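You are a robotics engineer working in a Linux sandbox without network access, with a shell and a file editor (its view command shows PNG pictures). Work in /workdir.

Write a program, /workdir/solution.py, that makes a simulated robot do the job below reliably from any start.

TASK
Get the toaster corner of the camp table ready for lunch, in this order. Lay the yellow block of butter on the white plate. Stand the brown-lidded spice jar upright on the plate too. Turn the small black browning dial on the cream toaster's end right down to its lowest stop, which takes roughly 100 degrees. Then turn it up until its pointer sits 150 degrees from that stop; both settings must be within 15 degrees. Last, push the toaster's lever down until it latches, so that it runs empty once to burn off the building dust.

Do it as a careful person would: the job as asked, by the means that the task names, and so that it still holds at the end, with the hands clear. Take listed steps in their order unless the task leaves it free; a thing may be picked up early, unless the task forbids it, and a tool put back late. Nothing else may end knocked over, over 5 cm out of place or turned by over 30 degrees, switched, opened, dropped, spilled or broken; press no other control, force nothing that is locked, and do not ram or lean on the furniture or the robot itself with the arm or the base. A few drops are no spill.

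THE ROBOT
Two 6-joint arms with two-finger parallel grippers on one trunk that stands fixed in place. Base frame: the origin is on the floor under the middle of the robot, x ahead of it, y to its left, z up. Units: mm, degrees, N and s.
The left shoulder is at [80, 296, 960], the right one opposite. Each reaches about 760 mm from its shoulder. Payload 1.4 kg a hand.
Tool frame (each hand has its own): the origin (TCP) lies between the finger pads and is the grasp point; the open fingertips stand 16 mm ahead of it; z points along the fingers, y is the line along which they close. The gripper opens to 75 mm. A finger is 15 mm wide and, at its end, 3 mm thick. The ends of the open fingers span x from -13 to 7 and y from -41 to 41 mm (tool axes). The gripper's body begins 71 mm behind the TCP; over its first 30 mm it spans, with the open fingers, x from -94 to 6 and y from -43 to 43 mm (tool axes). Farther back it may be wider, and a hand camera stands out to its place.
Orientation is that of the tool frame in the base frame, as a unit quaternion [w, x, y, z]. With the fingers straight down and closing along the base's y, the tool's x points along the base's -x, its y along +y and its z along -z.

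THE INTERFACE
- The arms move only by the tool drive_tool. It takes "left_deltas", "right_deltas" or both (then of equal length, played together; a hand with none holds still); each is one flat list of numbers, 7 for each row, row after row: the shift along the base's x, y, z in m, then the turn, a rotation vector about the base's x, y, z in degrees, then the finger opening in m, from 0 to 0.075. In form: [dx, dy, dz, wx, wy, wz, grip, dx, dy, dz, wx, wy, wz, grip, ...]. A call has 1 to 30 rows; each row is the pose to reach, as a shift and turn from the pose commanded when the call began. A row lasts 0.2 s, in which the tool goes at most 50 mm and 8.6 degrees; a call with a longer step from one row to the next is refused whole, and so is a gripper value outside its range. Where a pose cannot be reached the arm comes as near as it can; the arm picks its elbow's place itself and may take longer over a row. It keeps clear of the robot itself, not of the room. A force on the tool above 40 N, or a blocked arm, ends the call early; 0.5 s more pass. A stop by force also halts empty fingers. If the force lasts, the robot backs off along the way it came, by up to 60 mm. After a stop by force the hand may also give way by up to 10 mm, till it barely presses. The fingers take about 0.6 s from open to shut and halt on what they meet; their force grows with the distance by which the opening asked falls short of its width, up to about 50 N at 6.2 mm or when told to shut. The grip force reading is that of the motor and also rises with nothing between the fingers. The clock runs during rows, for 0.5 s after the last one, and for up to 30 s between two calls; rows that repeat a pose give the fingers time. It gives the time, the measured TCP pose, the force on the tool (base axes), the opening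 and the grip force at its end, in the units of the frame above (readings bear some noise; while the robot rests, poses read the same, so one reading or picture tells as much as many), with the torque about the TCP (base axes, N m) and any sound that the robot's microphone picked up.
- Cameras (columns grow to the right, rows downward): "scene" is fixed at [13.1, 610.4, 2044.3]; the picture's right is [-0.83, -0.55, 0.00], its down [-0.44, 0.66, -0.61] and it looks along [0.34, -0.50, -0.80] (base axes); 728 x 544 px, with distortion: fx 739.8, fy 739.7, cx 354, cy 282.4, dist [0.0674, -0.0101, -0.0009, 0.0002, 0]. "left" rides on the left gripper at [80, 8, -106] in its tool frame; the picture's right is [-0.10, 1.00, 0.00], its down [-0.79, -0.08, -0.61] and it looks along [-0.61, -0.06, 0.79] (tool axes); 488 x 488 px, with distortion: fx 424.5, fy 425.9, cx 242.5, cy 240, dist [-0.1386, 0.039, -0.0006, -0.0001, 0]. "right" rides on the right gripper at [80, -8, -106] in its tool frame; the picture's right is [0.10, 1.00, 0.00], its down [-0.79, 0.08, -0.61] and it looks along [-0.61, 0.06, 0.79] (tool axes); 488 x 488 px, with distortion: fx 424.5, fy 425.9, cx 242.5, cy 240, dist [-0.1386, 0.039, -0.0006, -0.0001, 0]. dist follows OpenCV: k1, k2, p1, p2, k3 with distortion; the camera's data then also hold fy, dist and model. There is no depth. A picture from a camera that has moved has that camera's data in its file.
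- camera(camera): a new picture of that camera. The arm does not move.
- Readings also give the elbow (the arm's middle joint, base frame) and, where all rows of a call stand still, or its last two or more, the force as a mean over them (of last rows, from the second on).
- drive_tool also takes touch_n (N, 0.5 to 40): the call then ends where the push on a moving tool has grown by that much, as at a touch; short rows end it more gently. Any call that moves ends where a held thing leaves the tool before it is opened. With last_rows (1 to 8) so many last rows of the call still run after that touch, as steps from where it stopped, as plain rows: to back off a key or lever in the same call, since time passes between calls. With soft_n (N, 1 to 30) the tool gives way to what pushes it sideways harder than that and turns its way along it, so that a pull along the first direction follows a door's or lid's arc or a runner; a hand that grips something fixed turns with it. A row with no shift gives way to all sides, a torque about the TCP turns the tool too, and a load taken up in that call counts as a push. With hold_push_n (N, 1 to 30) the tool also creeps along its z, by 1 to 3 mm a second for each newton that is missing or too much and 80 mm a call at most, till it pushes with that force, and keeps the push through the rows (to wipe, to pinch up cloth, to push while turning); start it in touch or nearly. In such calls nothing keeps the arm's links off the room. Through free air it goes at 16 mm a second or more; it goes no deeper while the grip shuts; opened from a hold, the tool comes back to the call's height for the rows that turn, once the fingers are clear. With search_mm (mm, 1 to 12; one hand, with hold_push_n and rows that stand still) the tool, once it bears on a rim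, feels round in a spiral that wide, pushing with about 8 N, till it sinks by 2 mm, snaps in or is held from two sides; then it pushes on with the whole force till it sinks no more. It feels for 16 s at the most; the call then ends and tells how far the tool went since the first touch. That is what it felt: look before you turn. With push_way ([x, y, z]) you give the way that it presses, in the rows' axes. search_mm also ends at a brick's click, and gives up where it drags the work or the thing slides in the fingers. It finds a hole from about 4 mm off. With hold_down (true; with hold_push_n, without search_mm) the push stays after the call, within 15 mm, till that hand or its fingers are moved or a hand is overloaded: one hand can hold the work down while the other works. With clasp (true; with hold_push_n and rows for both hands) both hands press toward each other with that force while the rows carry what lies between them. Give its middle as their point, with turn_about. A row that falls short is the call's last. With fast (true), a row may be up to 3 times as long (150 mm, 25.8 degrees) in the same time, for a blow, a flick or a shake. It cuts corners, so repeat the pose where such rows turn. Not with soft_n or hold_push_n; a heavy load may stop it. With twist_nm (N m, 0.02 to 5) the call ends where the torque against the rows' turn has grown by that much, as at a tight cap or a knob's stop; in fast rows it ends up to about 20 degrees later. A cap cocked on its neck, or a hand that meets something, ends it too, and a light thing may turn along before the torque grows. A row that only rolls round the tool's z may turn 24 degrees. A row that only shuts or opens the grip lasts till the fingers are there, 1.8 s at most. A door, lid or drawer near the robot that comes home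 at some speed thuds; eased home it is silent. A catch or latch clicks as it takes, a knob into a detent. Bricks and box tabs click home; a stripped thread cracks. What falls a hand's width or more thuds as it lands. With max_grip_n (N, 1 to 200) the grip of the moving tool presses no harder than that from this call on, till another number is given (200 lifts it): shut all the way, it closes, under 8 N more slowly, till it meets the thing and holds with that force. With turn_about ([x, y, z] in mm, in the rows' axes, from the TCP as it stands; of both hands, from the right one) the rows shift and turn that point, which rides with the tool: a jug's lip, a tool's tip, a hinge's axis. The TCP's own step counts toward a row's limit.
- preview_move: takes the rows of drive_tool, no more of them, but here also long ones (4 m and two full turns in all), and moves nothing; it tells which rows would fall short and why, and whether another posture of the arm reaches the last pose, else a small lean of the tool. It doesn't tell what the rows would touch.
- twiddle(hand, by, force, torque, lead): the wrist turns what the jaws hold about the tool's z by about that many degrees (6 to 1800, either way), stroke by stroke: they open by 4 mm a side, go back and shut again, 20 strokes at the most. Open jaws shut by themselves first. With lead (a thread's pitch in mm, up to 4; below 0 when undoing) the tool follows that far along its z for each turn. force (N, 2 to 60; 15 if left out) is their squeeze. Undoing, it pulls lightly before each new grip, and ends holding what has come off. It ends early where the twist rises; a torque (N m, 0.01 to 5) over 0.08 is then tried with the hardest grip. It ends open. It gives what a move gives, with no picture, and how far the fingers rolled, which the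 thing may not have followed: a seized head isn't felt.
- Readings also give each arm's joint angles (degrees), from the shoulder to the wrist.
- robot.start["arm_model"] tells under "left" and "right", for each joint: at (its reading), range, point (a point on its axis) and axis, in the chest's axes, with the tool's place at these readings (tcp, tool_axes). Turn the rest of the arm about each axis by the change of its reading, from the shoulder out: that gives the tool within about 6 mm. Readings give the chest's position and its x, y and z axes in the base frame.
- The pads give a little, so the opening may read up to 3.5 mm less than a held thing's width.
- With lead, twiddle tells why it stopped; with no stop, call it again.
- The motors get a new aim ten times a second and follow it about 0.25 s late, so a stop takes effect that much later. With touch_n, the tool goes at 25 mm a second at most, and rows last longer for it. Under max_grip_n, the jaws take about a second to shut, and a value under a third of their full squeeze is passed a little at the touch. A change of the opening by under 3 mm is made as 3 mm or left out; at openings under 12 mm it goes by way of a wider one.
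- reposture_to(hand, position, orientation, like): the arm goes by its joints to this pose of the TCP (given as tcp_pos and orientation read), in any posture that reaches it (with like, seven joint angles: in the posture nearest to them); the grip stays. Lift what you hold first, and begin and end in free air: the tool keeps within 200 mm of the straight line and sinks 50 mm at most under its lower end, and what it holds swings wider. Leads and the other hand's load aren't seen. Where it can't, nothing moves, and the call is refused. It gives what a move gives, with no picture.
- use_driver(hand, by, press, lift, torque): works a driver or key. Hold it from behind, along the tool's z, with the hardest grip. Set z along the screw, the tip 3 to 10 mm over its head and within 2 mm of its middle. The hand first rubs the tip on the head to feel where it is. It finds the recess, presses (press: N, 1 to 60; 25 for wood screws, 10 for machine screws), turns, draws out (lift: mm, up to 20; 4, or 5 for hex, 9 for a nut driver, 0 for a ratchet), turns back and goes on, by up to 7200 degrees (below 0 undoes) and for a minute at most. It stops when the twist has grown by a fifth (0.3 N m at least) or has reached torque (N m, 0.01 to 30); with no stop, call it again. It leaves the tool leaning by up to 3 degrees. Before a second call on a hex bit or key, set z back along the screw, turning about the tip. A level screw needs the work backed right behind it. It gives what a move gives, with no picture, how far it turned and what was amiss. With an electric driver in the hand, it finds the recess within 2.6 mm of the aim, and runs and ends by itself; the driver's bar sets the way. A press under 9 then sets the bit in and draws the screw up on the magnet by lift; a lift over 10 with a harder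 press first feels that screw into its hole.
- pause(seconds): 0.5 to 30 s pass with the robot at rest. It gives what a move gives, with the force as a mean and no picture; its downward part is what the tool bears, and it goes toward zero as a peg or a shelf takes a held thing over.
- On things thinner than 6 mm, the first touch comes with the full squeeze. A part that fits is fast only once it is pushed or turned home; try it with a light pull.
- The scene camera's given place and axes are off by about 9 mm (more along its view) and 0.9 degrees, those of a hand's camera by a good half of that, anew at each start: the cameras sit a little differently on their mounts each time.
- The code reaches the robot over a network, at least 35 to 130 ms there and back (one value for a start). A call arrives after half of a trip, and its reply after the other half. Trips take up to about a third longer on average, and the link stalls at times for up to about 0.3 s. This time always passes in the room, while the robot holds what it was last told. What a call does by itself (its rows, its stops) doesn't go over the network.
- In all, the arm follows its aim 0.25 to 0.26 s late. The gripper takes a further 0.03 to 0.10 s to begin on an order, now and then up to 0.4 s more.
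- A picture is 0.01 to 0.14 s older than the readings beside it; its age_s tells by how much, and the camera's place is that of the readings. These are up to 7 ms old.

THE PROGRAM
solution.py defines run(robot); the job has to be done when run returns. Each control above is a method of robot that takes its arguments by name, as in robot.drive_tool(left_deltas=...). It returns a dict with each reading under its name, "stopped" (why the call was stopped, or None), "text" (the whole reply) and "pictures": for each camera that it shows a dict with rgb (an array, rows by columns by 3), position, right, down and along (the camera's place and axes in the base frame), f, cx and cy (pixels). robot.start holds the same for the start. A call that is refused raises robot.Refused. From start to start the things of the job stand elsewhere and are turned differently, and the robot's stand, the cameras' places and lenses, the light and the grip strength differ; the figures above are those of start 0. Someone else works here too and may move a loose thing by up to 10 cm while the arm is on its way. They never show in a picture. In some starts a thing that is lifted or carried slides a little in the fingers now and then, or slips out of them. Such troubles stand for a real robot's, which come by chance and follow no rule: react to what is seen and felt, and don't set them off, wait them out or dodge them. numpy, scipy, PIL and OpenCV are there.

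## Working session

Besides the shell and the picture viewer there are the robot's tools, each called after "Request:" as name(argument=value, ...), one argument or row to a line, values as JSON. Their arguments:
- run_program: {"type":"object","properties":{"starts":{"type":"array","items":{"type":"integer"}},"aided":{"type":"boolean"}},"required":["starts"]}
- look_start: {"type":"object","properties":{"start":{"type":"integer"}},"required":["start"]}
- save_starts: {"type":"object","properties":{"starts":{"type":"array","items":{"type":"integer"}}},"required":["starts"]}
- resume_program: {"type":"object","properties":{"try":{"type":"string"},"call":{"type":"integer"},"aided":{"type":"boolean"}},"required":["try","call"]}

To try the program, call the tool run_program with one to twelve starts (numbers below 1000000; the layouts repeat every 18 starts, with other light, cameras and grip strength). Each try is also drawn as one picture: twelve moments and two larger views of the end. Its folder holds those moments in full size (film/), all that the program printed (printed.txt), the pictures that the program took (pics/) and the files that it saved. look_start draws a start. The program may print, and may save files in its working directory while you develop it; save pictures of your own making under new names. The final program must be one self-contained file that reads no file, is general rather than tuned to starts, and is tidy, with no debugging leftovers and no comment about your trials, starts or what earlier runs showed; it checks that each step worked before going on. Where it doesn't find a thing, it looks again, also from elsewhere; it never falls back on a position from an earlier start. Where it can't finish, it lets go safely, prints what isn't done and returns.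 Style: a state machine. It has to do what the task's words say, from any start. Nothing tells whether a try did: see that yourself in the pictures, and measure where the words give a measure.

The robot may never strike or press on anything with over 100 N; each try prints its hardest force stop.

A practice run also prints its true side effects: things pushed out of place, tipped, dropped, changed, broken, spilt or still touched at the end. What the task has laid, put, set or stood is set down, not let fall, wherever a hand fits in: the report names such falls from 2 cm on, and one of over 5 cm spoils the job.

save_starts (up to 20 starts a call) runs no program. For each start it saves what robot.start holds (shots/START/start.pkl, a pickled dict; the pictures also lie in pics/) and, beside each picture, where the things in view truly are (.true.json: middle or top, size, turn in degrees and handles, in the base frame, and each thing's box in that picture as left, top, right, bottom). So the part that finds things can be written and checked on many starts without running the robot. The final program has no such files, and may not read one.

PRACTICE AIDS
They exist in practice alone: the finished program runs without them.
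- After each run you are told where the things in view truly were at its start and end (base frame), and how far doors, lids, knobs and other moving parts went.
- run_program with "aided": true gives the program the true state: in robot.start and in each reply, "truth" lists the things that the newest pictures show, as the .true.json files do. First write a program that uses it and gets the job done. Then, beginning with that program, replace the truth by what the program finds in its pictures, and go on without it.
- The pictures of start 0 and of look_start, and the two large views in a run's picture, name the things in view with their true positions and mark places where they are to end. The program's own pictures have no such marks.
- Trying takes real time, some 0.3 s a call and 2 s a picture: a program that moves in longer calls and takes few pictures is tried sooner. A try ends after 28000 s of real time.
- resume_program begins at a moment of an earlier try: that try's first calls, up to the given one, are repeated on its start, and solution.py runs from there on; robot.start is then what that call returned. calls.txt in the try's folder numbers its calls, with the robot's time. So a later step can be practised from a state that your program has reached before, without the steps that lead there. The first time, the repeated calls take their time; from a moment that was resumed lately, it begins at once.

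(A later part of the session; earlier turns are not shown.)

Request:
run_program(
  starts=[1105,1106,1107,1108,1109,1110,1111,1112,1113,1114,1115,1116],
)

```text
start 1105: the program ran to its end; ended at 371 s after 173 calls; force stops 0; side effects: none; picture: runs/064_start1105/film.png
truly, at the start (base frame, mm): butter middle [557.0, -110.0, 898.0], turned 168.0 degrees; dinner plate middle [568.0, 109.0, 892.0], turned 92.0 degrees; spice jar middle [596.0, -247.0, 930.0], turned 19.0 degrees; toaster browning dial middle [712.0, -80.0, 918.0], turned to 100.0 degrees (shut 0.0, open 250.0); toaster lever middle [821.0, -50.0, 1006.0], slid to -0.0 (shut 0.0, open 76.0); microwave power dial middle [430.0, 327.0, 1074.0], turned to 180.0 degrees (shut 0.0, open 180.0); lid middle [596.0, -247.0, 974.0], turned 19.0 degrees; microwave door middle [458.0, 556.0, 1021.0], turned to 0.0 degrees (shut 0.0, open 100.0); slice of bread middle [638.0, 329.0, 1157.0]
truly, at the end (base frame, mm): butter middle [548.0, 128.0, 904.0], turned -140.0 degrees; dinner plate middle [568.0, 109.0, 892.0], turned 92.0 degrees; spice jar middle [592.0, 75.0, 936.0], turned 51.0 degrees; toaster browning dial middle [711.0, -80.0, 918.0], turned to 150.3 degrees (shut 0.0, open 250.0); toaster lever middle [821.0, -50.0, 931.0], slid to 75.4 (shut 0.0, open 76.0); microwave timer dial middle [430.0, 327.0, 977.0], turned to 0.0 degrees (shut 0.0, open 300.0); microwave power dial middle [430.0, 327.0, 1074.0], turned to 180.0 degrees (shut 0.0, open 180.0); microwave door middle [458.0, 556.0, 1021.0], turned to 0.0 degrees (shut 0.0, open 100.0)
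truly, parts that move: toaster browning dial turns from 0 (shut) to 250 (open) degrees: 100 at the start, 0 to 150.6 on the way, 150.3 at the end; toaster lever slides from 0 (shut) to 76 (open) mm: -0 at the start, -0 to 75.4 on the way, 75.4 at the end; microwave power dial turns from 0 (shut) to 180 (open) degrees: 180 at the start, 180 to 180 on the way, 180 at the end; microwave door turns from 0 (shut) to 100 (open) degrees: 0 at the start, 0 to 0 on the way, 0 at the end; microwave timer dial turns from 0 (shut) to 300 (open) degrees: 0 at the start, 0 to 0 on the way, 0 at the end; toaster cancel button slides from 0 (shut) to 2 (open) mm: -0 at the start, -0 to -0 on the way, -0 at the end
done: butter laid on the plate
done: spice jar stood on the plate
done: dial turned down to its stop
done: dial turned up by 150 degrees
CHECK_LEVER: the lever has come up again
done: lever latched

start 1106: the program ran to its end; ended at 371 s after 179 calls; force stops 0; side effects: none; picture: runs/064_start1106/film.png
truly, at the start (base frame, mm): butter middle [472.0, 0.0, 898.0], turned -153.0 degrees; dinner plate middle [510.0, 230.0, 892.0], turned 180.0 degrees; spice jar middle [449.0, -130.0, 930.0], turned 89.0 degrees; toaster browning dial middle [662.0, 20.0, 918.0], turned to 100.0 degrees (shut 0.0, open 250.0); toaster lever middle [771.0, 50.0, 1006.0], slid to -0.0 (shut 0.0, open 76.0); microwave power dial middle [380.0, 426.0, 1074.0], turned to 180.0 degrees (shut 0.0, open 180.0); lid middle [449.0, -130.0, 974.0], turned 89.0 degrees; microwave door middle [408.0, 656.0, 1021.0], turned to 0.0 degrees (shut 0.0, open 100.0); green hand towel middle [689.0, -472.0, 913.0], its own corners [[818.0, -299.0, 913.0], [576.0, -296.0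, 913.0], [567.0, -637.0, 913.0], [810.0, -640.0, 913.0]], 100% lying open; toaster cancel button middle [665.0, 80.0, 918.0], slid to -0.0 (shut 0.0, open 2.0)
truly, at the end (base frame, mm): butter middle [500.0, 253.0, 904.0], turned -160.0 degrees; dinner plate middle [510.0, 230.0, 892.0], turned -180.0 degrees; spice jar middle [527.0, 187.0, 936.0], turned 95.0 degrees; toaster browning dial middle [661.0, 31.0, 918.0], turned to 149.8 degrees (shut 0.0, open 250.0); toaster lever middle [772.0, 56.0, 931.0], slid to 75.4 (shut 0.0, open 76.0); microwave timer dial middle [380.0, 426.0, 977.0], turned to 0.0 degrees (shut 0.0, open 300.0); microwave power dial middle [380.0, 426.0, 1074.0], turned to 180.0 degrees (shut 0.0, open 180.0); lid middle [527.0, 187.0, 981.0], turned 95.0 degrees; microwave door middle [408.0, 656.0, 1021.0], turned to 0.0 degrees (shut 0.0, open 100.0)
truly, parts that move: toaster browning dial turns from 0 (shut) to 250 (open) degrees: 100 at the start, -0 to 149.8 on the way, 149.8 at the end; toaster lever slides from 0 (shut) to 76 (open) mm: -0 at the start, -0 to 75.4 on the way, 75.4 at the end; microwave power dial turns from 0 (shut) to 180 (open) degrees: 180 at the start, 180 to 180 on the way, 180 at the end; microwave door turns from 0 (shut) to 100 (open) degrees: 0 at the start, 0 to 0 on the way, 0 at the end; toaster cancel button slides from 0 (shut) to 2 (open) mm: -0 at the start, -0 to -0 on the way, -0 at the end; microwave timer dial turns from 0 (shut) to 300 (open) degrees: 0 at the start, 0 to 0 on the way, 0 at the end
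done: butter laid on the plate
done: spice jar stood on the plate
done: dial turned down to its stop
DIAL_UP: the right hand has met something
done: dial turned up by 150 degrees
done: lever latched

start 1107: the program ran to its end; ended at 388 s after 194 calls; force stops 0; side effects: none; picture: runs/064_start1107/film.png
truly, at the start (base frame, mm): butter middle [366.0, -152.0, 898.0], turned 36.0 degrees; dinner plate middle [460.0, 130.0, 892.0], turned 180.0 degrees; spice jar middle [482.0, -211.0, 930.0], turned -28.0 degrees; toaster browning dial middle [612.0, -80.0, 918.0], turned to 100.0 degrees (shut 0.0, open 250.0); toaster lever middle [721.0, -50.0, 1006.0], slid to -0.0 (shut 0.0, open 76.0); microwave power dial middle [330.0, 327.0, 1074.0], turned to 180.0 degrees (shut 0.0, open 180.0); microwave timer dial middle [330.0, 327.0, 977.0], turned to 0.0 degrees (shut 0.0, open 300.0); slice of bread middle [431.0, 431.0, 1157.0]; microwave door middle [358.0, 556.0, 1021.0], turned to 0.0 degrees (shut 0.0, open 100.0); slice of bread middle [431.0, 571.0, 1157.0]; lid middle [482.0, -211.0, 974.0], turned -28.0 degrees; green hand towel middle [639.0, -572.0, 913.0], its own corners [[768.0, -399.0, 913.0], [526.0, -396.0, 913.0], [517.0, -737.0, 913.0], [760.0, -740.0, 913.0]], 100% lying open
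truly, at the end (base frame, mm): butter middle [453.0, 160.0, 904.0], turned 29.0 degrees; dinner plate middle [460.0, 130.0, 892.0], turned 180.0 degrees; spice jar middle [489.0, 99.0, 936.0], turned -1.0 degrees; toaster browning dial middle [611.0, -79.0, 918.0], turned to 150.4 degrees (shut 0.0, open 250.0); toaster lever middle [721.0, -49.0, 931.0], slid to 75.4 (shut 0.0, open 76.0); microwave timer dial middle [330.0, 327.0, 977.0], turned to 0.0 degrees (shut 0.0, open 300.0); microwave power dial middle [330.0, 327.0, 1074.0], turned to 180.0 degrees (shut 0.0, open 180.0); microwave door middle [358.0, 556.0, 1021.0], turned to 0.0 degrees (shut 0.0, open 100.0); slice of bread middle [431.0, 431.0, 1157.0]; lid middle [489.0, 99.0, 981.0], turned -1.0 degrees; slice of bread middle [431.0, 571.0, 1157.0]
truly, parts that move: toaster browning dial turns from 0 (shut) to 250 (open) degrees: 100 at the start, -0 to 150.9 on the way, 150.4 at the end; toaster lever slides from 0 (shut) to 76 (open) mm: -0 at the start, -0 to 75.4 on the way, 75.4 at the end; microwave power dial turns from 0 (shut) to 180 (open) degrees: 180 at the start, 180 to 180 on the way, 180 at the end; microwave timer dial turns from 0 (shut) to 300 (open) degrees: 0 at the start, 0 to 0 on the way, 0 at the end; microwave door turns from 0 (shut) to 100 (open) degrees: 0 at the start, 0 to 0 on the way, 0 at the end; toaster cancel button slides from 0 (shut) to 2 (open) mm: -0 at the start, -0 to -0 on the way, -0 at the end
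done: butter laid on the plate
done: spice jar stood on the plate
done: dial turned down to its stop
done: dial turned up by 150 degrees
CHECK_LEVER: the lever has come up again
done: lever latched

start 1108: the program ran to its end; ended at 362 s after 180 calls; force stops 0; side effects: none; picture: runs/064_start1108/film.png
truly, at the start (base frame, mm): butter middle [446.0, -58.0, 898.0], turned -14.0 degrees; dinner plate middle [472.0, 143.0, 892.0], turned 2.0 degrees; spice jar middle [547.0, -208.0, 930.0], turned -108.0 degrees; toaster browning dial middle [662.0, -30.0, 918.0], turned to 100.0 degrees (shut 0.0, open 250.0); toaster lever middle [771.0, 0.0, 1006.0], slid to -0.0 (shut 0.0, open 76.0); microwave timer dial middle [380.0, 377.0, 977.0], turned to 0.0 degrees (shut 0.0, open 300.0); microwave power dial middle [380.0, 377.0, 1074.0], turned to 180.0 degrees (shut 0.0, open 180.0); lid middle [547.0, -208.0, 974.0], turned -108.0 degrees; microwave door middle [408.0, 606.0, 1021.0], turned to 0.0 degrees (shut 0.0, open 100.0); toaster cancel button middle [665.0, 30.0, 918.0], slid to -0.0 (shut 0.0, open 2.0); slice of bread middle [588.0, 414.0, 1157.0]; green hand towel middle [689.0, -522.0, 913.0], its own corners [[818.0, -349.0, 913.0], [576.0, -346.0, 913.0], [567.0, -687.0, 913.0], [810.0, -690.0, 913.0]], 100% lying open
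truly, at the end (base frame, mm): butter middle [485.0, 172.0, 904.0], turned -10.0 degrees; dinner plate middle [472.0, 143.0, 892.0], turned 2.0 degrees; spice jar middle [480.0, 104.0, 936.0], turned -96.0 degrees; toaster browning dial middle [661.0, -29.0, 918.0], turned to 150.0 degrees (shut 0.0, open 250.0); toaster lever middle [771.0, 0.0, 931.0], slid to 75.4 (shut 0.0, open 76.0); microwave timer dial middle [380.0, 377.0, 977.0], turned to 0.0 degrees (shut 0.0, open 300.0); microwave power dial middle [380.0, 377.0, 1074.0], turned to 180.0 degrees (shut 0.0, open 180.0); lid middle [480.0, 104.0, 981.0], turned -96.0 degrees; microwave door middle [408.0, 606.0, 1021.0], turned to 0.0 degrees (shut 0.0, open 100.0)
truly, parts that move: toaster browning dial turns from 0 (shut) to 250 (open) degrees: 100 at the start, 0 to 150 on the way, 150 at the end; toaster lever slides from 0 (shut) to 76 (open) mm: -0 at the start, -0 to 75.4 on the way, 75.4 at the end; microwave timer dial turns from 0 (shut) to 300 (open) degrees: 0 at the start, 0 to 0 on the way, 0 at the end; microwave power dial turns from 0 (shut) to 180 (open) degrees: 180 at the start, 180 to 180 on the way, 180 at the end; microwave door turns from 0 (shut) to 100 (open) degrees: 0 at the start, 0 to 0 on the way, 0 at the end; toaster cancel button slides from 0 (shut) to 2 (open) mm: -0 at the start, -0 to -0 on the way, -0 at the end
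done: butter laid on the plate
done: spice jar stood on the plate
done: dial turned down to its stop
done: dial turned up by 150 degrees
CHECK_LEVER: the lever has come up again
done: lever latched

start 1109: the program ran to its end; ended at 458 s after 245 calls; force stops 0; side effects: none; picture: runs/064_start1109/film.png
truly, at the start (base frame, mm): butter middle [538.0, -125.0, 898.0], turned -29.0 degrees; dinner plate middle [495.0, 162.0, 892.0], turned 91.0 degrees; spice jar middle [438.0, -139.0, 930.0], turned -136.0 degrees; toaster browning dial middle [662.0, 20.0, 918.0], turned to 100.0 degrees (shut 0.0, open 250.0); toaster lever middle [771.0, 50.0, 1006.0], slid to -0.0 (shut 0.0, open 76.0); microwave timer dial middle [380.0, 426.0, 977.0], turned to 0.0 degrees (shut 0.0, open 300.0); lid middle [438.0, -139.0, 974.0], turned -136.0 degrees; microwave power dial middle [380.0, 426.0, 1074.0], turned to 180.0 degrees (shut 0.0, open 180.0); microwave door middle [408.0, 656.0, 1021.0], turned to 0.0 degrees (shut 0.0, open 100.0); green hand towel middle [689.0, -472.0, 913.0], its own corners [[818.0, -299.0, 913.0], [576.0, -296.0, 913.0], [567.0, -637.0, 913.0], [810.0, -640.0, 913.0]], 100% lying open; toaster cancel button middle [665.0, 80.0, 918.0], slid to -0.0 (shut 0.0, open 2.0)
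truly, at the end (base frame, mm): butter middle [509.0, 181.0, 904.0], turned -19.0 degrees; dinner plate middle [495.0, 162.0, 892.0], turned 91.0 degrees; spice jar middle [480.0, 121.0, 936.0], turned -126.0 degrees; toaster browning dial middle [663.0, 24.0, 918.0], turned to 150.3 degrees (shut 0.0, open 250.0); toaster lever middle [773.0, 52.0, 931.0], slid to 75.4 (shut 0.0, open 76.0); microwave timer dial middle [380.0, 426.0, 977.0], turned to 0.0 degrees (shut 0.0, open 300.0); microwave power dial middle [380.0, 426.0, 1074.0], turned to 180.0 degrees (shut 0.0, open 180.0); lid middle [480.0, 121.0, 981.0], turned -126.0 degrees; microwave door middle [408.0, 656.0, 1021.0], turned to 0.0 degrees (shut 0.0, open 100.0)
truly, parts that move: toaster browning dial turns from 0 (shut) to 250 (open) degrees: 100 at the start, -0 to 150.4 on the way, 150.3 at the end; toaster lever slides from 0 (shut) to 76 (open) mm: -0 at the start, -0 to 75.4 on the way, 75.4 at the end; microwave timer dial turns from 0 (shut) to 300 (open) degrees: 0 at the start, 0 to 0 on the way, 0 at the end; microwave power dial turns from 0 (shut) to 180 (open) degrees: 180 at the start, 180 to 180 on the way, 180 at the end; microwave door turns from 0 (shut) to 100 (open) degrees: 0 at the start, 0 to 0 on the way, 0 at the end; toaster cancel button slides from 0 (shut) to 2 (open) mm: -0 at the start, -0 to -0 on the way, -0 at the end
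done: butter laid on the plate
done: spice jar stood on the plate
done: dial turned down to its stop
done: dial turned up by 150 degrees
done: lever latched

start 1110: the program ran to its end; ended at 524 s after 256 calls; force stops 0; side effects: none; picture: runs/064_start1110/film.png
truly, at the start (base frame, mm): butter middle [460.0, 10.0, 898.0], turned -78.0 degrees; dinner plate middle [560.0, 230.0, 892.0], turned 180.0 degrees; spice jar middle [490.0, -148.0, 930.0], turned -65.0 degrees; toaster browning dial middle [712.0, 20.0, 918.0], turned to 100.0 degrees (shut 0.0, open 250.0); toaster lever middle [821.0, 50.0, 1006.0], slid to -0.0 (shut 0.0, open 76.0); lid middle [490.0, -148.0, 974.0], turned -65.0 degrees; microwave power dial middle [430.0, 426.0, 1074.0], turned to 180.0 degrees (shut 0.0, open 180.0); microwave door middle [458.0, 656.0, 1021.0], turned to 0.0 degrees (shut 0.0, open 100.0)
truly, at the end (base frame, mm): butter middle [572.0, 253.0, 904.0], turned -29.0 degrees; dinner plate middle [560.0, 230.0, 892.0], turned -180.0 degrees; spice jar middle [539.0, 192.0, 936.0], turned -16.0 degrees; toaster browning dial middle [712.0, 21.0, 918.0], turned to 150.2 degrees (shut 0.0, open 250.0); toaster lever middle [821.0, 50.0, 1006.0], slid to -0.0 (shut 0.0, open 76.0); microwave timer dial middle [430.0, 426.0, 977.0], turned to 0.0 degrees (shut 0.0, open 300.0); microwave power dial middle [430.0, 426.0, 1074.0], turned to 180.0 degrees (shut 0.0, open 180.0); lid middle [539.0, 192.0, 981.0], turned -16.0 degrees
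truly, parts that move: toaster browning dial turns from 0 (shut) to 250 (open) degrees: 100 at the start, -0 to 151.1 on the way, 150.2 at the end; toaster lever slides from 0 (shut) to 76 (open) mm: -0 at the start, -0 to 8.1 on the way, -0 at the end; microwave power dial turns from 0 (shut) to 180 (open) degrees: 180 at the start, 180 to 180 on the way, 180 at the end; microwave door turns from 0 (shut) to 100 (open) degrees: 0 at the start, 0 to 0 on the way, 0 at the end; microwave timer dial turns from 0 (shut) to 300 (open) degrees: 0 at the start, 0 to 0 on the way, 0 at the end; toaster cancel button slides from 0 (shut) to 2 (open) mm: -0 at the start, -0 to -0 on the way, -0 at the end
done: butter laid on the plate
done: spice jar stood on the plate
done: dial turned down to its stop
done: dial turned up by 150 degrees
CHECK_LEVER: the lever has come up again
PRESS_LEVER: row 23 steps farther than a row can; nothing moved
CHECK_LEVER: the lever has come up again
PRESS_LEVER: row 23 steps farther than a row can; nothing moved
CHECK_LEVER: the lever has come up again
PRESS_LEVER: row 23 steps farther than a row can; nothing moved
CHECK_LEVER: the lever has come up again
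not done: lever latched

start 1111: the program ran to its end; ended at 322 s after 161 calls; force stops 0; side effects: none; picture: runs/064_start1111/film.png
truly, at the start (base frame, mm): butter middle [456.0, 5.0, 898.0], turned 122.0 degrees; dinner plate middle [524.0, 221.0, 892.0], turned -2.0 degrees; spice jar middle [583.0, -8.0, 930.0], turned -129.0 degrees; toaster browning dial middle [712.0, 20.0, 918.0], turned to 100.0 degrees (shut 0.0, open 250.0); toaster lever middle [821.0, 50.0, 1006.0], slid to -0.0 (shut 0.0, open 76.0); lid middle [583.0, -8.0, 974.0], turned -129.0 degrees
truly, at the end (base frame, mm): butter middle [577.0, 201.0, 904.0], turned 168.0 degrees; dinner plate middle [577.0, 176.0, 892.0], turned -2.0 degrees; spice jar middle [580.0, 129.0, 936.0], turned -94.0 degrees; toaster browning dial middle [711.0, 20.0, 918.0], turned to 150.4 degrees (shut 0.0, open 250.0); toaster lever middle [821.0, 50.0, 931.0], slid to 75.4 (shut 0.0, open 76.0); lid middle [580.0, 129.0, 981.0], turned -94.0 degrees
truly, parts that move: toaster browning dial turns from 0 (shut) to 250 (open) degrees: 100 at the start, 0 to 150.5 on the way, 150.4 at the end; toaster lever slides from 0 (shut) to 76 (open) mm: -0 at the start, -0 to 75.4 on the way, 75.4 at the end; toaster cancel button slides from 0 (shut) to 2 (open) mm: -0 at the start, -0 to -0 on the way, -0 at the end
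done: butter laid on the plate
done: spice jar stood on the plate
done: dial turned down to its stop
done: dial turned up by 150 degrees
done: lever latched

start 1112: the program ran to its end; ended at 363 s after 194 calls; force stops 0; side effects: none; picture: runs/064_start1112/film.png
truly, at the start (base frame, mm): butter middle [466.0, 12.0, 898.0], turned -13.0 degrees; dinner plate middle [426.0, 234.0, 892.0], turned -175.0 degrees; spice jar middle [478.0, -73.0, 930.0], turned 155.0 degrees; toaster browning dial middle [612.0, 20.0, 918.0], turned to 100.0 degrees (shut 0.0, open 250.0); toaster lever middle [721.0, 50.0, 1006.0], slid to -0.0 (shut 0.0, open 76.0); microwave timer dial middle [330.0, 426.0, 977.0], turned to 0.0 degrees (shut 0.0, open 300.0); microwave door middle [358.0, 656.0, 1021.0], turned to 0.0 degrees (shut 0.0, open 100.0); toaster cancel button middle [615.0, 80.0, 918.0], slid to -0.0 (shut 0.0, open 2.0); slice of bread middle [608.0, 531.0, 1157.0]; lid middle [478.0, -73.0, 974.0], turned 155.0 degrees; green hand towel middle [639.0, -472.0, 913.0], its own corners [[768.0, -299.0, 913.0], [526.0, -296.0, 913.0], [517.0, -637.0, 913.0], [760.0, -640.0, 913.0]], 100% lying open
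truly, at the end (base frame, mm): butter middle [434.0, 261.0, 904.0], turned -10.0 degrees; dinner plate middle [426.0, 234.0, 892.0], turned -175.0 degrees; spice jar middle [419.0, 195.0, 936.0], turned 160.0 degrees; toaster browning dial middle [611.0, 20.0, 918.0], turned to 149.5 degrees (shut 0.0, open 250.0); toaster lever middle [721.0, 50.0, 931.0], slid to 75.4 (shut 0.0, open 76.0); microwave timer dial middle [330.0, 426.0, 977.0], turned to 0.0 degrees (shut 0.0, open 300.0); microwave power dial middle [330.0, 426.0, 1074.0], turned to 180.0 degrees (shut 0.0, open 180.0); lid middle [419.0, 195.0, 981.0], turned 160.0 degrees; microwave door middle [358.0, 656.0, 1021.0], turned to 0.0 degrees (shut 0.0, open 100.0)
truly, parts that move: toaster browning dial turns from 0 (shut) to 250 (open) degrees: 100 at the start, -0 to 153.7 on the way, 149.5 at the end; toaster lever slides from 0 (shut) to 76 (open) mm: -0 at the start, -0 to 75.4 on the way, 75.4 at the end; microwave timer dial turns from 0 (shut) to 300 (open) degrees: 0 at the start, 0 to 0 on the way, 0 at the end; microwave door turns from 0 (shut) to 100 (open) degrees: 0 at the start, 0 to 0 on the way, 0 at the end; toaster cancel button slides from 0 (shut) to 2 (open) mm: -0 at the start, -0 to -0 on the way, -0 at the end; microwave power dial turns from 0 (shut) to 180 (open) degrees: 180 at the start, 180 to 180 on the way, 180 at the end
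done: butter laid on the plate
done: spice jar stood on the plate
done: dial turned down to its stop
done: dial turned up by 150 degrees
done: lever latched

start 1113: the program ran to its end; ended at 308 s after 156 calls; force stops 0; side effects: none; picture: runs/064_start1113/film.png
truly, at the start (base frame, mm): butter middle [399.0, -98.0, 898.0], turned -81.0 degrees; dinner plate middle [510.0, 130.0, 892.0], turned 180.0 degrees; spice jar middle [533.0, -110.0, 930.0], turned -68.0 degrees; toaster browning dial middle [662.0, -80.0, 918.0], turned to 100.0 degrees (shut 0.0, open 250.0); toaster lever middle [771.0, -50.0, 1006.0], slid to -0.0 (shut 0.0, open 76.0); microwave door middle [408.0, 556.0, 1021.0], turned to 0.0 degrees (shut 0.0, open 100.0); microwave power dial middle [380.0, 327.0, 1074.0], turned to 180.0 degrees (shut 0.0, open 180.0); microwave timer dial middle [380.0, 327.0, 977.0], turned to 0.0 degrees (shut 0.0, open 300.0); lid middle [533.0, -110.0, 974.0], turned -68.0 degrees; slice of bread middle [533.0, 431.0, 1157.0]; microwave turntable middle [573.0, 548.0, 928.0], turned to 0.0 degrees (shut 0.0, open 90.0)
truly, at the end (base frame, mm): butter middle [519.0, 153.0, 904.0], turned -19.0 degrees; dinner plate middle [510.0, 130.0, 892.0], turned 180.0 degrees; spice jar middle [496.0, 86.0, 936.0], turned -70.0 degrees; toaster browning dial middle [661.0, -80.0, 918.0], turned to 150.1 degrees (shut 0.0, open 250.0); toaster lever middle [771.0, -50.0, 931.0], slid to 75.4 (shut 0.0, open 76.0); microwave timer dial middle [380.0, 327.0, 977.0], turned to 0.0 degrees (shut 0.0, open 300.0); microwave power dial middle [380.0, 327.0, 1074.0], turned to 180.0 degrees (shut 0.0, open 180.0); microwave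 door middle [408.0, 556.0, 1021.0], turned to 0.0 degrees (shut 0.0, open 100.0); lid middle [496.0, 86.0, 981.0], turned -70.0 degrees; slice of bread middle [533.0, 431.0, 1157.0]
truly, parts that move: toaster browning dial turns from 0 (shut) to 250 (open) degrees: 100 at the start, 0 to 151.7 on the way, 150.1 at the end; toaster lever slides from 0 (shut) to 76 (open) mm: -0 at the start, -0 to 75.4 on the way, 75.4 at the end; microwave door turns from 0 (shut) to 100 (open) degrees: 0 at the start, 0 to 0 on the way, 0 at the end; microwave power dial turns from 0 (shut) to 180 (open) degrees: 180 at the start, 180 to 180 on the way, 180 at the end; microwave timer dial turns from 0 (shut) to 300 (open) degrees: 0 at the start, 0 to 0 on the way, 0 at the end; microwave turntable turns from 0 (shut) to 90 (open) degrees: 0 at the start, 0 to 0 on the way, 0 at the end; toaster cancel button slides from 0 (shut) to 2 (open) mm: -0 at the start, -0 to -0 on the way, -0 at the end
done: butter laid on the plate
done: spice jar stood on the plate
done: dial turned down to its stop
done: dial turned up by 150 degrees
done: lever latched

start 1114: the program ran to its end; ended at 323 s after 154 calls; force stops 0; side effects: none; picture: runs/064_start1114/film.png
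truly, at the start (base frame, mm): butter middle [487.0, -97.0, 898.0], turned 95.0 degrees; dinner plate middle [500.0, 123.0, 892.0], turned 178.0 degrees; spice jar middle [537.0, -207.0, 930.0], turned 65.0 degrees; toaster browning dial middle [662.0, -80.0, 918.0], turned to 100.0 degrees (shut 0.0, open 250.0); toaster lever middle [771.0, -50.0, 1006.0], slid to -0.0 (shut 0.0, open 76.0); microwave door middle [408.0, 556.0, 1021.0], turned to 0.0 degrees (shut 0.0, open 100.0); microwave power dial middle [380.0, 327.0, 1074.0], turned to 180.0 degrees (shut 0.0, open 180.0); microwave timer dial middle [380.0, 327.0, 977.0], turned to 0.0 degrees (shut 0.0, open 300.0); lid middle [537.0, -207.0, 974.0], turned 65.0 degrees; microwave turntable middle [573.0, 548.0, 928.0], turned to 0.0 degrees (shut 0.0, open 90.0)
truly, at the end (base frame, mm): butter middle [507.0, 151.0, 904.0], turned 159.0 degrees; dinner plate middle [500.0, 123.0, 892.0], turned 178.0 degrees; spice jar middle [487.0, 86.0, 936.0], turned 71.0 degrees; toaster browning dial middle [662.0, -79.0, 918.0], turned to 150.0 degrees (shut 0.0, open 250.0); toaster lever middle [771.0, -50.0, 931.0], slid to 75.4 (shut 0.0, open 76.0); microwave timer dial middle [380.0, 327.0, 977.0], turned to 0.0 degrees (shut 0.0, open 300.0); microwave power dial middle [380.0, 327.0, 1074.0], turned to 180.0 degrees (shut 0.0, open 180.0); microwave door middle [408.0, 556.0, 1021.0], turned to 0.0 degrees (shut 0.0, open 100.0); lid middle [487.0, 86.0, 981.0], turned 71.0 degrees
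truly, parts that move: toaster browning dial turns from 0 (shut) to 250 (open) degrees: 100 at the start, 0 to 150 on the way, 150 at the end; toaster lever slides from 0 (shut) to 76 (open) mm: -0 at the start, -0 to 75.4 on the way, 75.4 at the end; microwave door turns from 0 (shut) to 100 (open) degrees: 0 at the start, 0 to 0 on the way, 0 at the end; microwave power dial turns from 0 (shut) to 180 (open) degrees: 180 at the start, 180 to 180 on the way, 180 at the end; microwave timer dial turns from 0 (shut) to 300 (open) degrees: 0 at the start, 0 to 0 on the way, 0 at the end; microwave turntable turns from 0 (shut) to 90 (open) degrees: 0 at the start, 0 to 0 on the way, 0 at the end; toaster cancel button slides from 0 (shut) to 2 (open) mm: -0 at the start, -0 to -0 on the way, -0 at the end
done: butter laid on the plate
done: spice jar stood on the plate
done: dial turned down to its stop
done: dial turned up by 150 degrees
done: lever latched

start 1115: the program ran to its end; ended at 436 s after 207 calls; force stops 0; side effects: none; picture: runs/064_start1115/film.png
truly, at the start (base frame, mm): butter middle [542.0, 11.0, 898.0], turned -139.0 degrees; dinner plate middle [510.0, 230.0, 892.0], turned 180.0 degrees; spice jar middle [426.0, -117.0, 930.0], turned -4.0 degrees; toaster browning dial middle [662.0, 20.0, 918.0], turned to 100.0 degrees (shut 0.0, open 250.0); toaster lever middle [771.0, 50.0, 1006.0], slid to -0.0 (shut 0.0, open 76.0); lid middle [426.0, -117.0, 974.0], turned -4.0 degrees; slice of bread middle [588.0, 418.0, 1157.0]; toaster cancel button middle [665.0, 80.0, 918.0], slid to -0.0 (shut 0.0, open 2.0); green hand towel middle [689.0, -472.0, 913.0], its own corners [[818.0, -299.0, 913.0], [576.0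, -296.0, 913.0], [567.0, -637.0, 913.0], [810.0, -640.0, 913.0]], 100% lying open
truly, at the end (base frame, mm): butter middle [505.0, 254.0, 904.0], turned -169.0 degrees; dinner plate middle [510.0, 230.0, 892.0], turned 180.0 degrees; spice jar middle [514.0, 186.0, 936.0], turned 22.0 degrees; toaster browning dial middle [662.0, 21.0, 918.0], turned to 150.5 degrees (shut 0.0, open 250.0); toaster lever middle [771.0, 50.0, 931.0], slid to 75.4 (shut 0.0, open 76.0); lid middle [514.0, 186.0, 981.0], turned 22.0 degrees
truly, parts that move: toaster browning dial turns from 0 (shut) to 250 (open) degrees: 100 at the start, 0 to 150.6 on the way, 150.5 at the end; toaster lever slides from 0 (shut) to 76 (open) mm: -0 at the start, -0 to 75.4 on the way, 75.4 at the end; toaster cancel button slides from 0 (shut) to 2 (open) mm: -0 at the start, -0 to -0 on the way, -0 at the end
PICK: the butter is 42 mm from where it was
done: butter laid on the plate
done: spice jar stood on the plate
done: dial turned down to its stop
done: dial turned up by 150 degrees
done: lever latched

start 1116: the program ran to its end; ended at 352 s after 175 calls; force stops 1, the hardest at 40 N; side effects: none; picture: runs/064_start1116/film.png
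truly, at the start (base frame, mm): butter middle [467.0, -68.0, 898.0], turned -169.0 degrees; dinner plate middle [460.0, 180.0, 892.0], turned 180.0 degrees; spice jar middle [463.0, -194.0, 930.0], turned -106.0 degrees; toaster browning dial middle [612.0, -30.0, 918.0], turned to 100.0 degrees (shut 0.0, open 250.0); toaster lever middle [721.0, 0.0, 1006.0], slid to -0.0 (shut 0.0, open 76.0); microwave power dial middle [330.0, 377.0, 1074.0], turned to 180.0 degrees (shut 0.0, open 180.0); microwave timer dial middle [330.0, 377.0, 977.0], turned to 0.0 degrees (shut 0.0, open 300.0); lid middle [463.0, -194.0, 974.0], turned -106.0 degrees; toaster cancel button middle [615.0, 30.0, 918.0], slid to -0.0 (shut 0.0, open 2.0); slice of bread middle [580.0, 481.0, 1157.0]; microwave door middle [358.0, 606.0, 1021.0], turned to 0.0 degrees (shut 0.0, open 100.0); microwave turntable middle [523.0, 598.0, 928.0], turned to 0.0 degrees (shut 0.0, open 90.0); toaster middle [752.0, 0.0, 975.0], turned -90.0 degrees; green hand towel middle [639.0, -522.0, 913.0], its own corners [[768.0, -349.0, 913.0], [526.0, -346.0, 913.0], [517.0, -687.0, 913.0], [760.0, -690.0, 913.0]], 100% lying open
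truly, at the end (base frame, mm): butter middle [453.0, 211.0, 904.0], turned -170.0 degrees; dinner plate middle [460.0, 180.0, 892.0], turned 180.0 degrees; spice jar middle [478.0, 149.0, 936.0], turned -76.0 degrees; toaster browning dial middle [611.0, -30.0, 918.0], turned to 150.5 degrees (shut 0.0, open 250.0); toaster lever middle [721.0, 0.0, 931.0], slid to 75.4 (shut 0.0, open 76.0); microwave timer dial middle [330.0, 377.0, 977.0], turned to 0.0 degrees (shut 0.0, open 300.0); microwave power dial middle [330.0, 377.0, 1074.0], turned to 180.0 degrees (shut 0.0, open 180.0); lid middle [478.0, 149.0, 981.0], turned -76.0 degrees; microwave door middle [358.0, 606.0, 1021.0], turned to 0.0 degrees (shut 0.0, open 100.0)
truly, parts that move: toaster browning dial turns from 0 (shut) to 250 (open) degrees: 100 at the start, -0 to 150.7 on the way, 150.5 at the end; toaster lever slides from 0 (shut) to 76 (open) mm: -0 at the start, -0 to 75.4 on the way, 75.4 at the end; microwave power dial turns from 0 (shut) to 180 (open) degrees: 180 at the start, 180 to 180 on the way, 180 at the end; microwave timer dial turns from 0 (shut) to 300 (open) degrees: 0 at the start, 0 to 0 on the way, 0 at the end; toaster cancel button slides from 0 (shut) to 2 (open) mm: -0 at the start, -0 to -0 on the way, -0 at the end; microwave door turns from 0 (shut) to 100 (open) degrees: 0 at the start, 0 to 0 on the way, 0 at the end; microwave turntable turns from 0 (shut) to 90 (open) degrees: 0 at the start, 0 to 0 on the way, 0 at the end
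done: butter laid on the plate
done: spice jar stood on the plate
done: dial turned down to its stop
done: dial turned up by 150 degrees
PRESS_LEVER: the right arm was stopped: stopped in row 17 (right hand): the force on the tool passed its limit at 40 N (the readings are from after the stop); the commanded pose is now the measured one
done: lever latched
```

```bash
cd /workdir && grep -n "def \|^class " src/50_job.py | sed -n 1,200p; tail -110 runs/064_start1110/calls.txt | cut -c1-220
```

```text
15:class Step(Enum):
23:class State(Enum):
44:class Job:
47:    def __init__(self, robot):
69:    def run(self):
82:    def done(self, step):
90:    def scene(self):
102:    def views(self, sought=()):
114:    def grounded(self, view, thing, seen):
122:    def note(self, thing, pose):
133:    def find(self, *things):
149:    def refind(self, view, thing, reach):
156:    def sees_change(self):
166:    def sight(self, thing, model, reach, leeway, yaws=(0,), tolerance=18.0):
187:    def approach(self, arm, pose):
194:    def park(self):
203:    def orient(self):
223:    def survey(self):
233:    def inspect(self):
253:    def choose(self):
267:    def is_served(self, thing):
275:    def pick(self):
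297:    def check_hold(self):
301:    def has_slid(self):
309:    def carry(self):
326:    def replan(self):
331:    def reroute(self, *kinds_of_goals):
344:    def break_off(self, reason):
351:    def set_down(self):
361:    def let_go(self, hand):
368:    def lower(self, over):
381:    def reach_dial(self):
395:    def dial_down(self):
409:    def dial_up(self):
421:    def read_dial(self):
428:    def stroke(self, wanted):
449:    def reach_lever(self):
462:    def press_lever(self):
485:    def check_lever(self):
500:    def recover(self):
509:    def give_up(self):
522:def run(robot):
144 280.0 s camera
145 280.9 s drive_tool
146 284.1 s drive_tool
147 288.3 s drive_tool
148 289.6 s drive_tool
149 289.7 s camera
150 292.4 s drive_tool
151 299.0 s drive_tool
152 305.6 s drive_tool
153 309.5 s drive_tool
154 309.6 s camera
155 310.4 s camera
156 317.1 s drive_tool
157 323.8 s drive_tool
158 325.0 s drive_tool
159 325.1 s camera
160 327.5 s drive_tool
161 328.3 s drive_tool
162 329.7 s drive_tool
163 330.6 s drive_tool
164 331.8 s drive_tool
165 333.0 s drive_tool
166 334.2 s drive_tool
167 335.5 s drive_tool
168 336.7 s drive_tool
169 343.3 s drive_tool
170 344.5 s drive_tool
171 347.2 s drive_tool
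172 353.8 s drive_tool
173 360.0 s drive_tool
174 360.1 s camera
175 361.2 s drive_tool
176 364.0 s drive_tool
177 366.5 s drive_tool
178 366.6 s camera
179 367.5 s camera
180 374.3 s drive_tool
181 380.9 s drive_tool
182 381.8 s drive_tool
183 381.9 s camera
184 384.0 s drive_tool
185 384.9 s drive_tool
186 386.3 s drive_tool
187 387.1 s drive_tool
188 387.9 s drive_tool
189 388.8 s drive_tool
190 389.8 s drive_tool
191 391.0 s drive_tool
192 392.2 s drive_tool
193 393.5 s drive_tool
194 394.8 s drive_tool
195 396.0 s drive_tool
196 397.6 s drive_tool
197 400.3 s drive_tool
198 406.9 s drive_tool
199 413.2 s drive_tool
200 413.3 s camera
201 414.4 s drive_tool
202 417.0 s drive_tool
203 419.4 s drive_tool
204 419.5 s camera
205 420.4 s camera
206 427.1 s drive_tool
207 433.8 s drive_tool
208 434.6 s drive_tool
209 434.8 s camera
210 436.9 s drive_tool
211 437.7 s drive_tool
212 439.1 s drive_tool
213 439.9 s drive_tool
214 440.8 s drive_tool
215 441.6 s drive_tool
216 442.6 s drive_tool
217 443.9 s drive_tool
218 445.1 s drive_tool
219 446.4 s drive_tool
220 447.6 s drive_tool
221 448.9 s drive_tool
222 450.4 s drive_tool
223 453.0 s drive_tool
224 459.7 s drive_tool
225 465.9 s drive_tool
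226 466.0 s camera
227 467.1 s drive_tool
228 469.7 s drive_tool
229 472.2 s drive_tool
230 472.3 s camera
231 473.2 s camera
232 480.0 s drive_tool
233 486.7 s drive_tool
234 488.2 s drive_tool
235 488.3 s camera
236 490.4 s drive_tool
237 491.2 s drive_tool
238 492.6 s drive_tool
239 493.5 s drive_tool
240 494.7 s drive_tool
241 495.9 s drive_tool
242 497.1 s drive_tool
243 498.4 s drive_tool
244 499.6 s drive_tool
245 501.1 s drive_tool
246 503.8 s drive_tool
247 510.4 s drive_tool
248 517.0 s drive_tool
249 518.0 s drive_tool
250 518.2 s camera
251 519.3 s drive_tool
252 521.9 s drive_tool
253 524.3 s drive_tool
```

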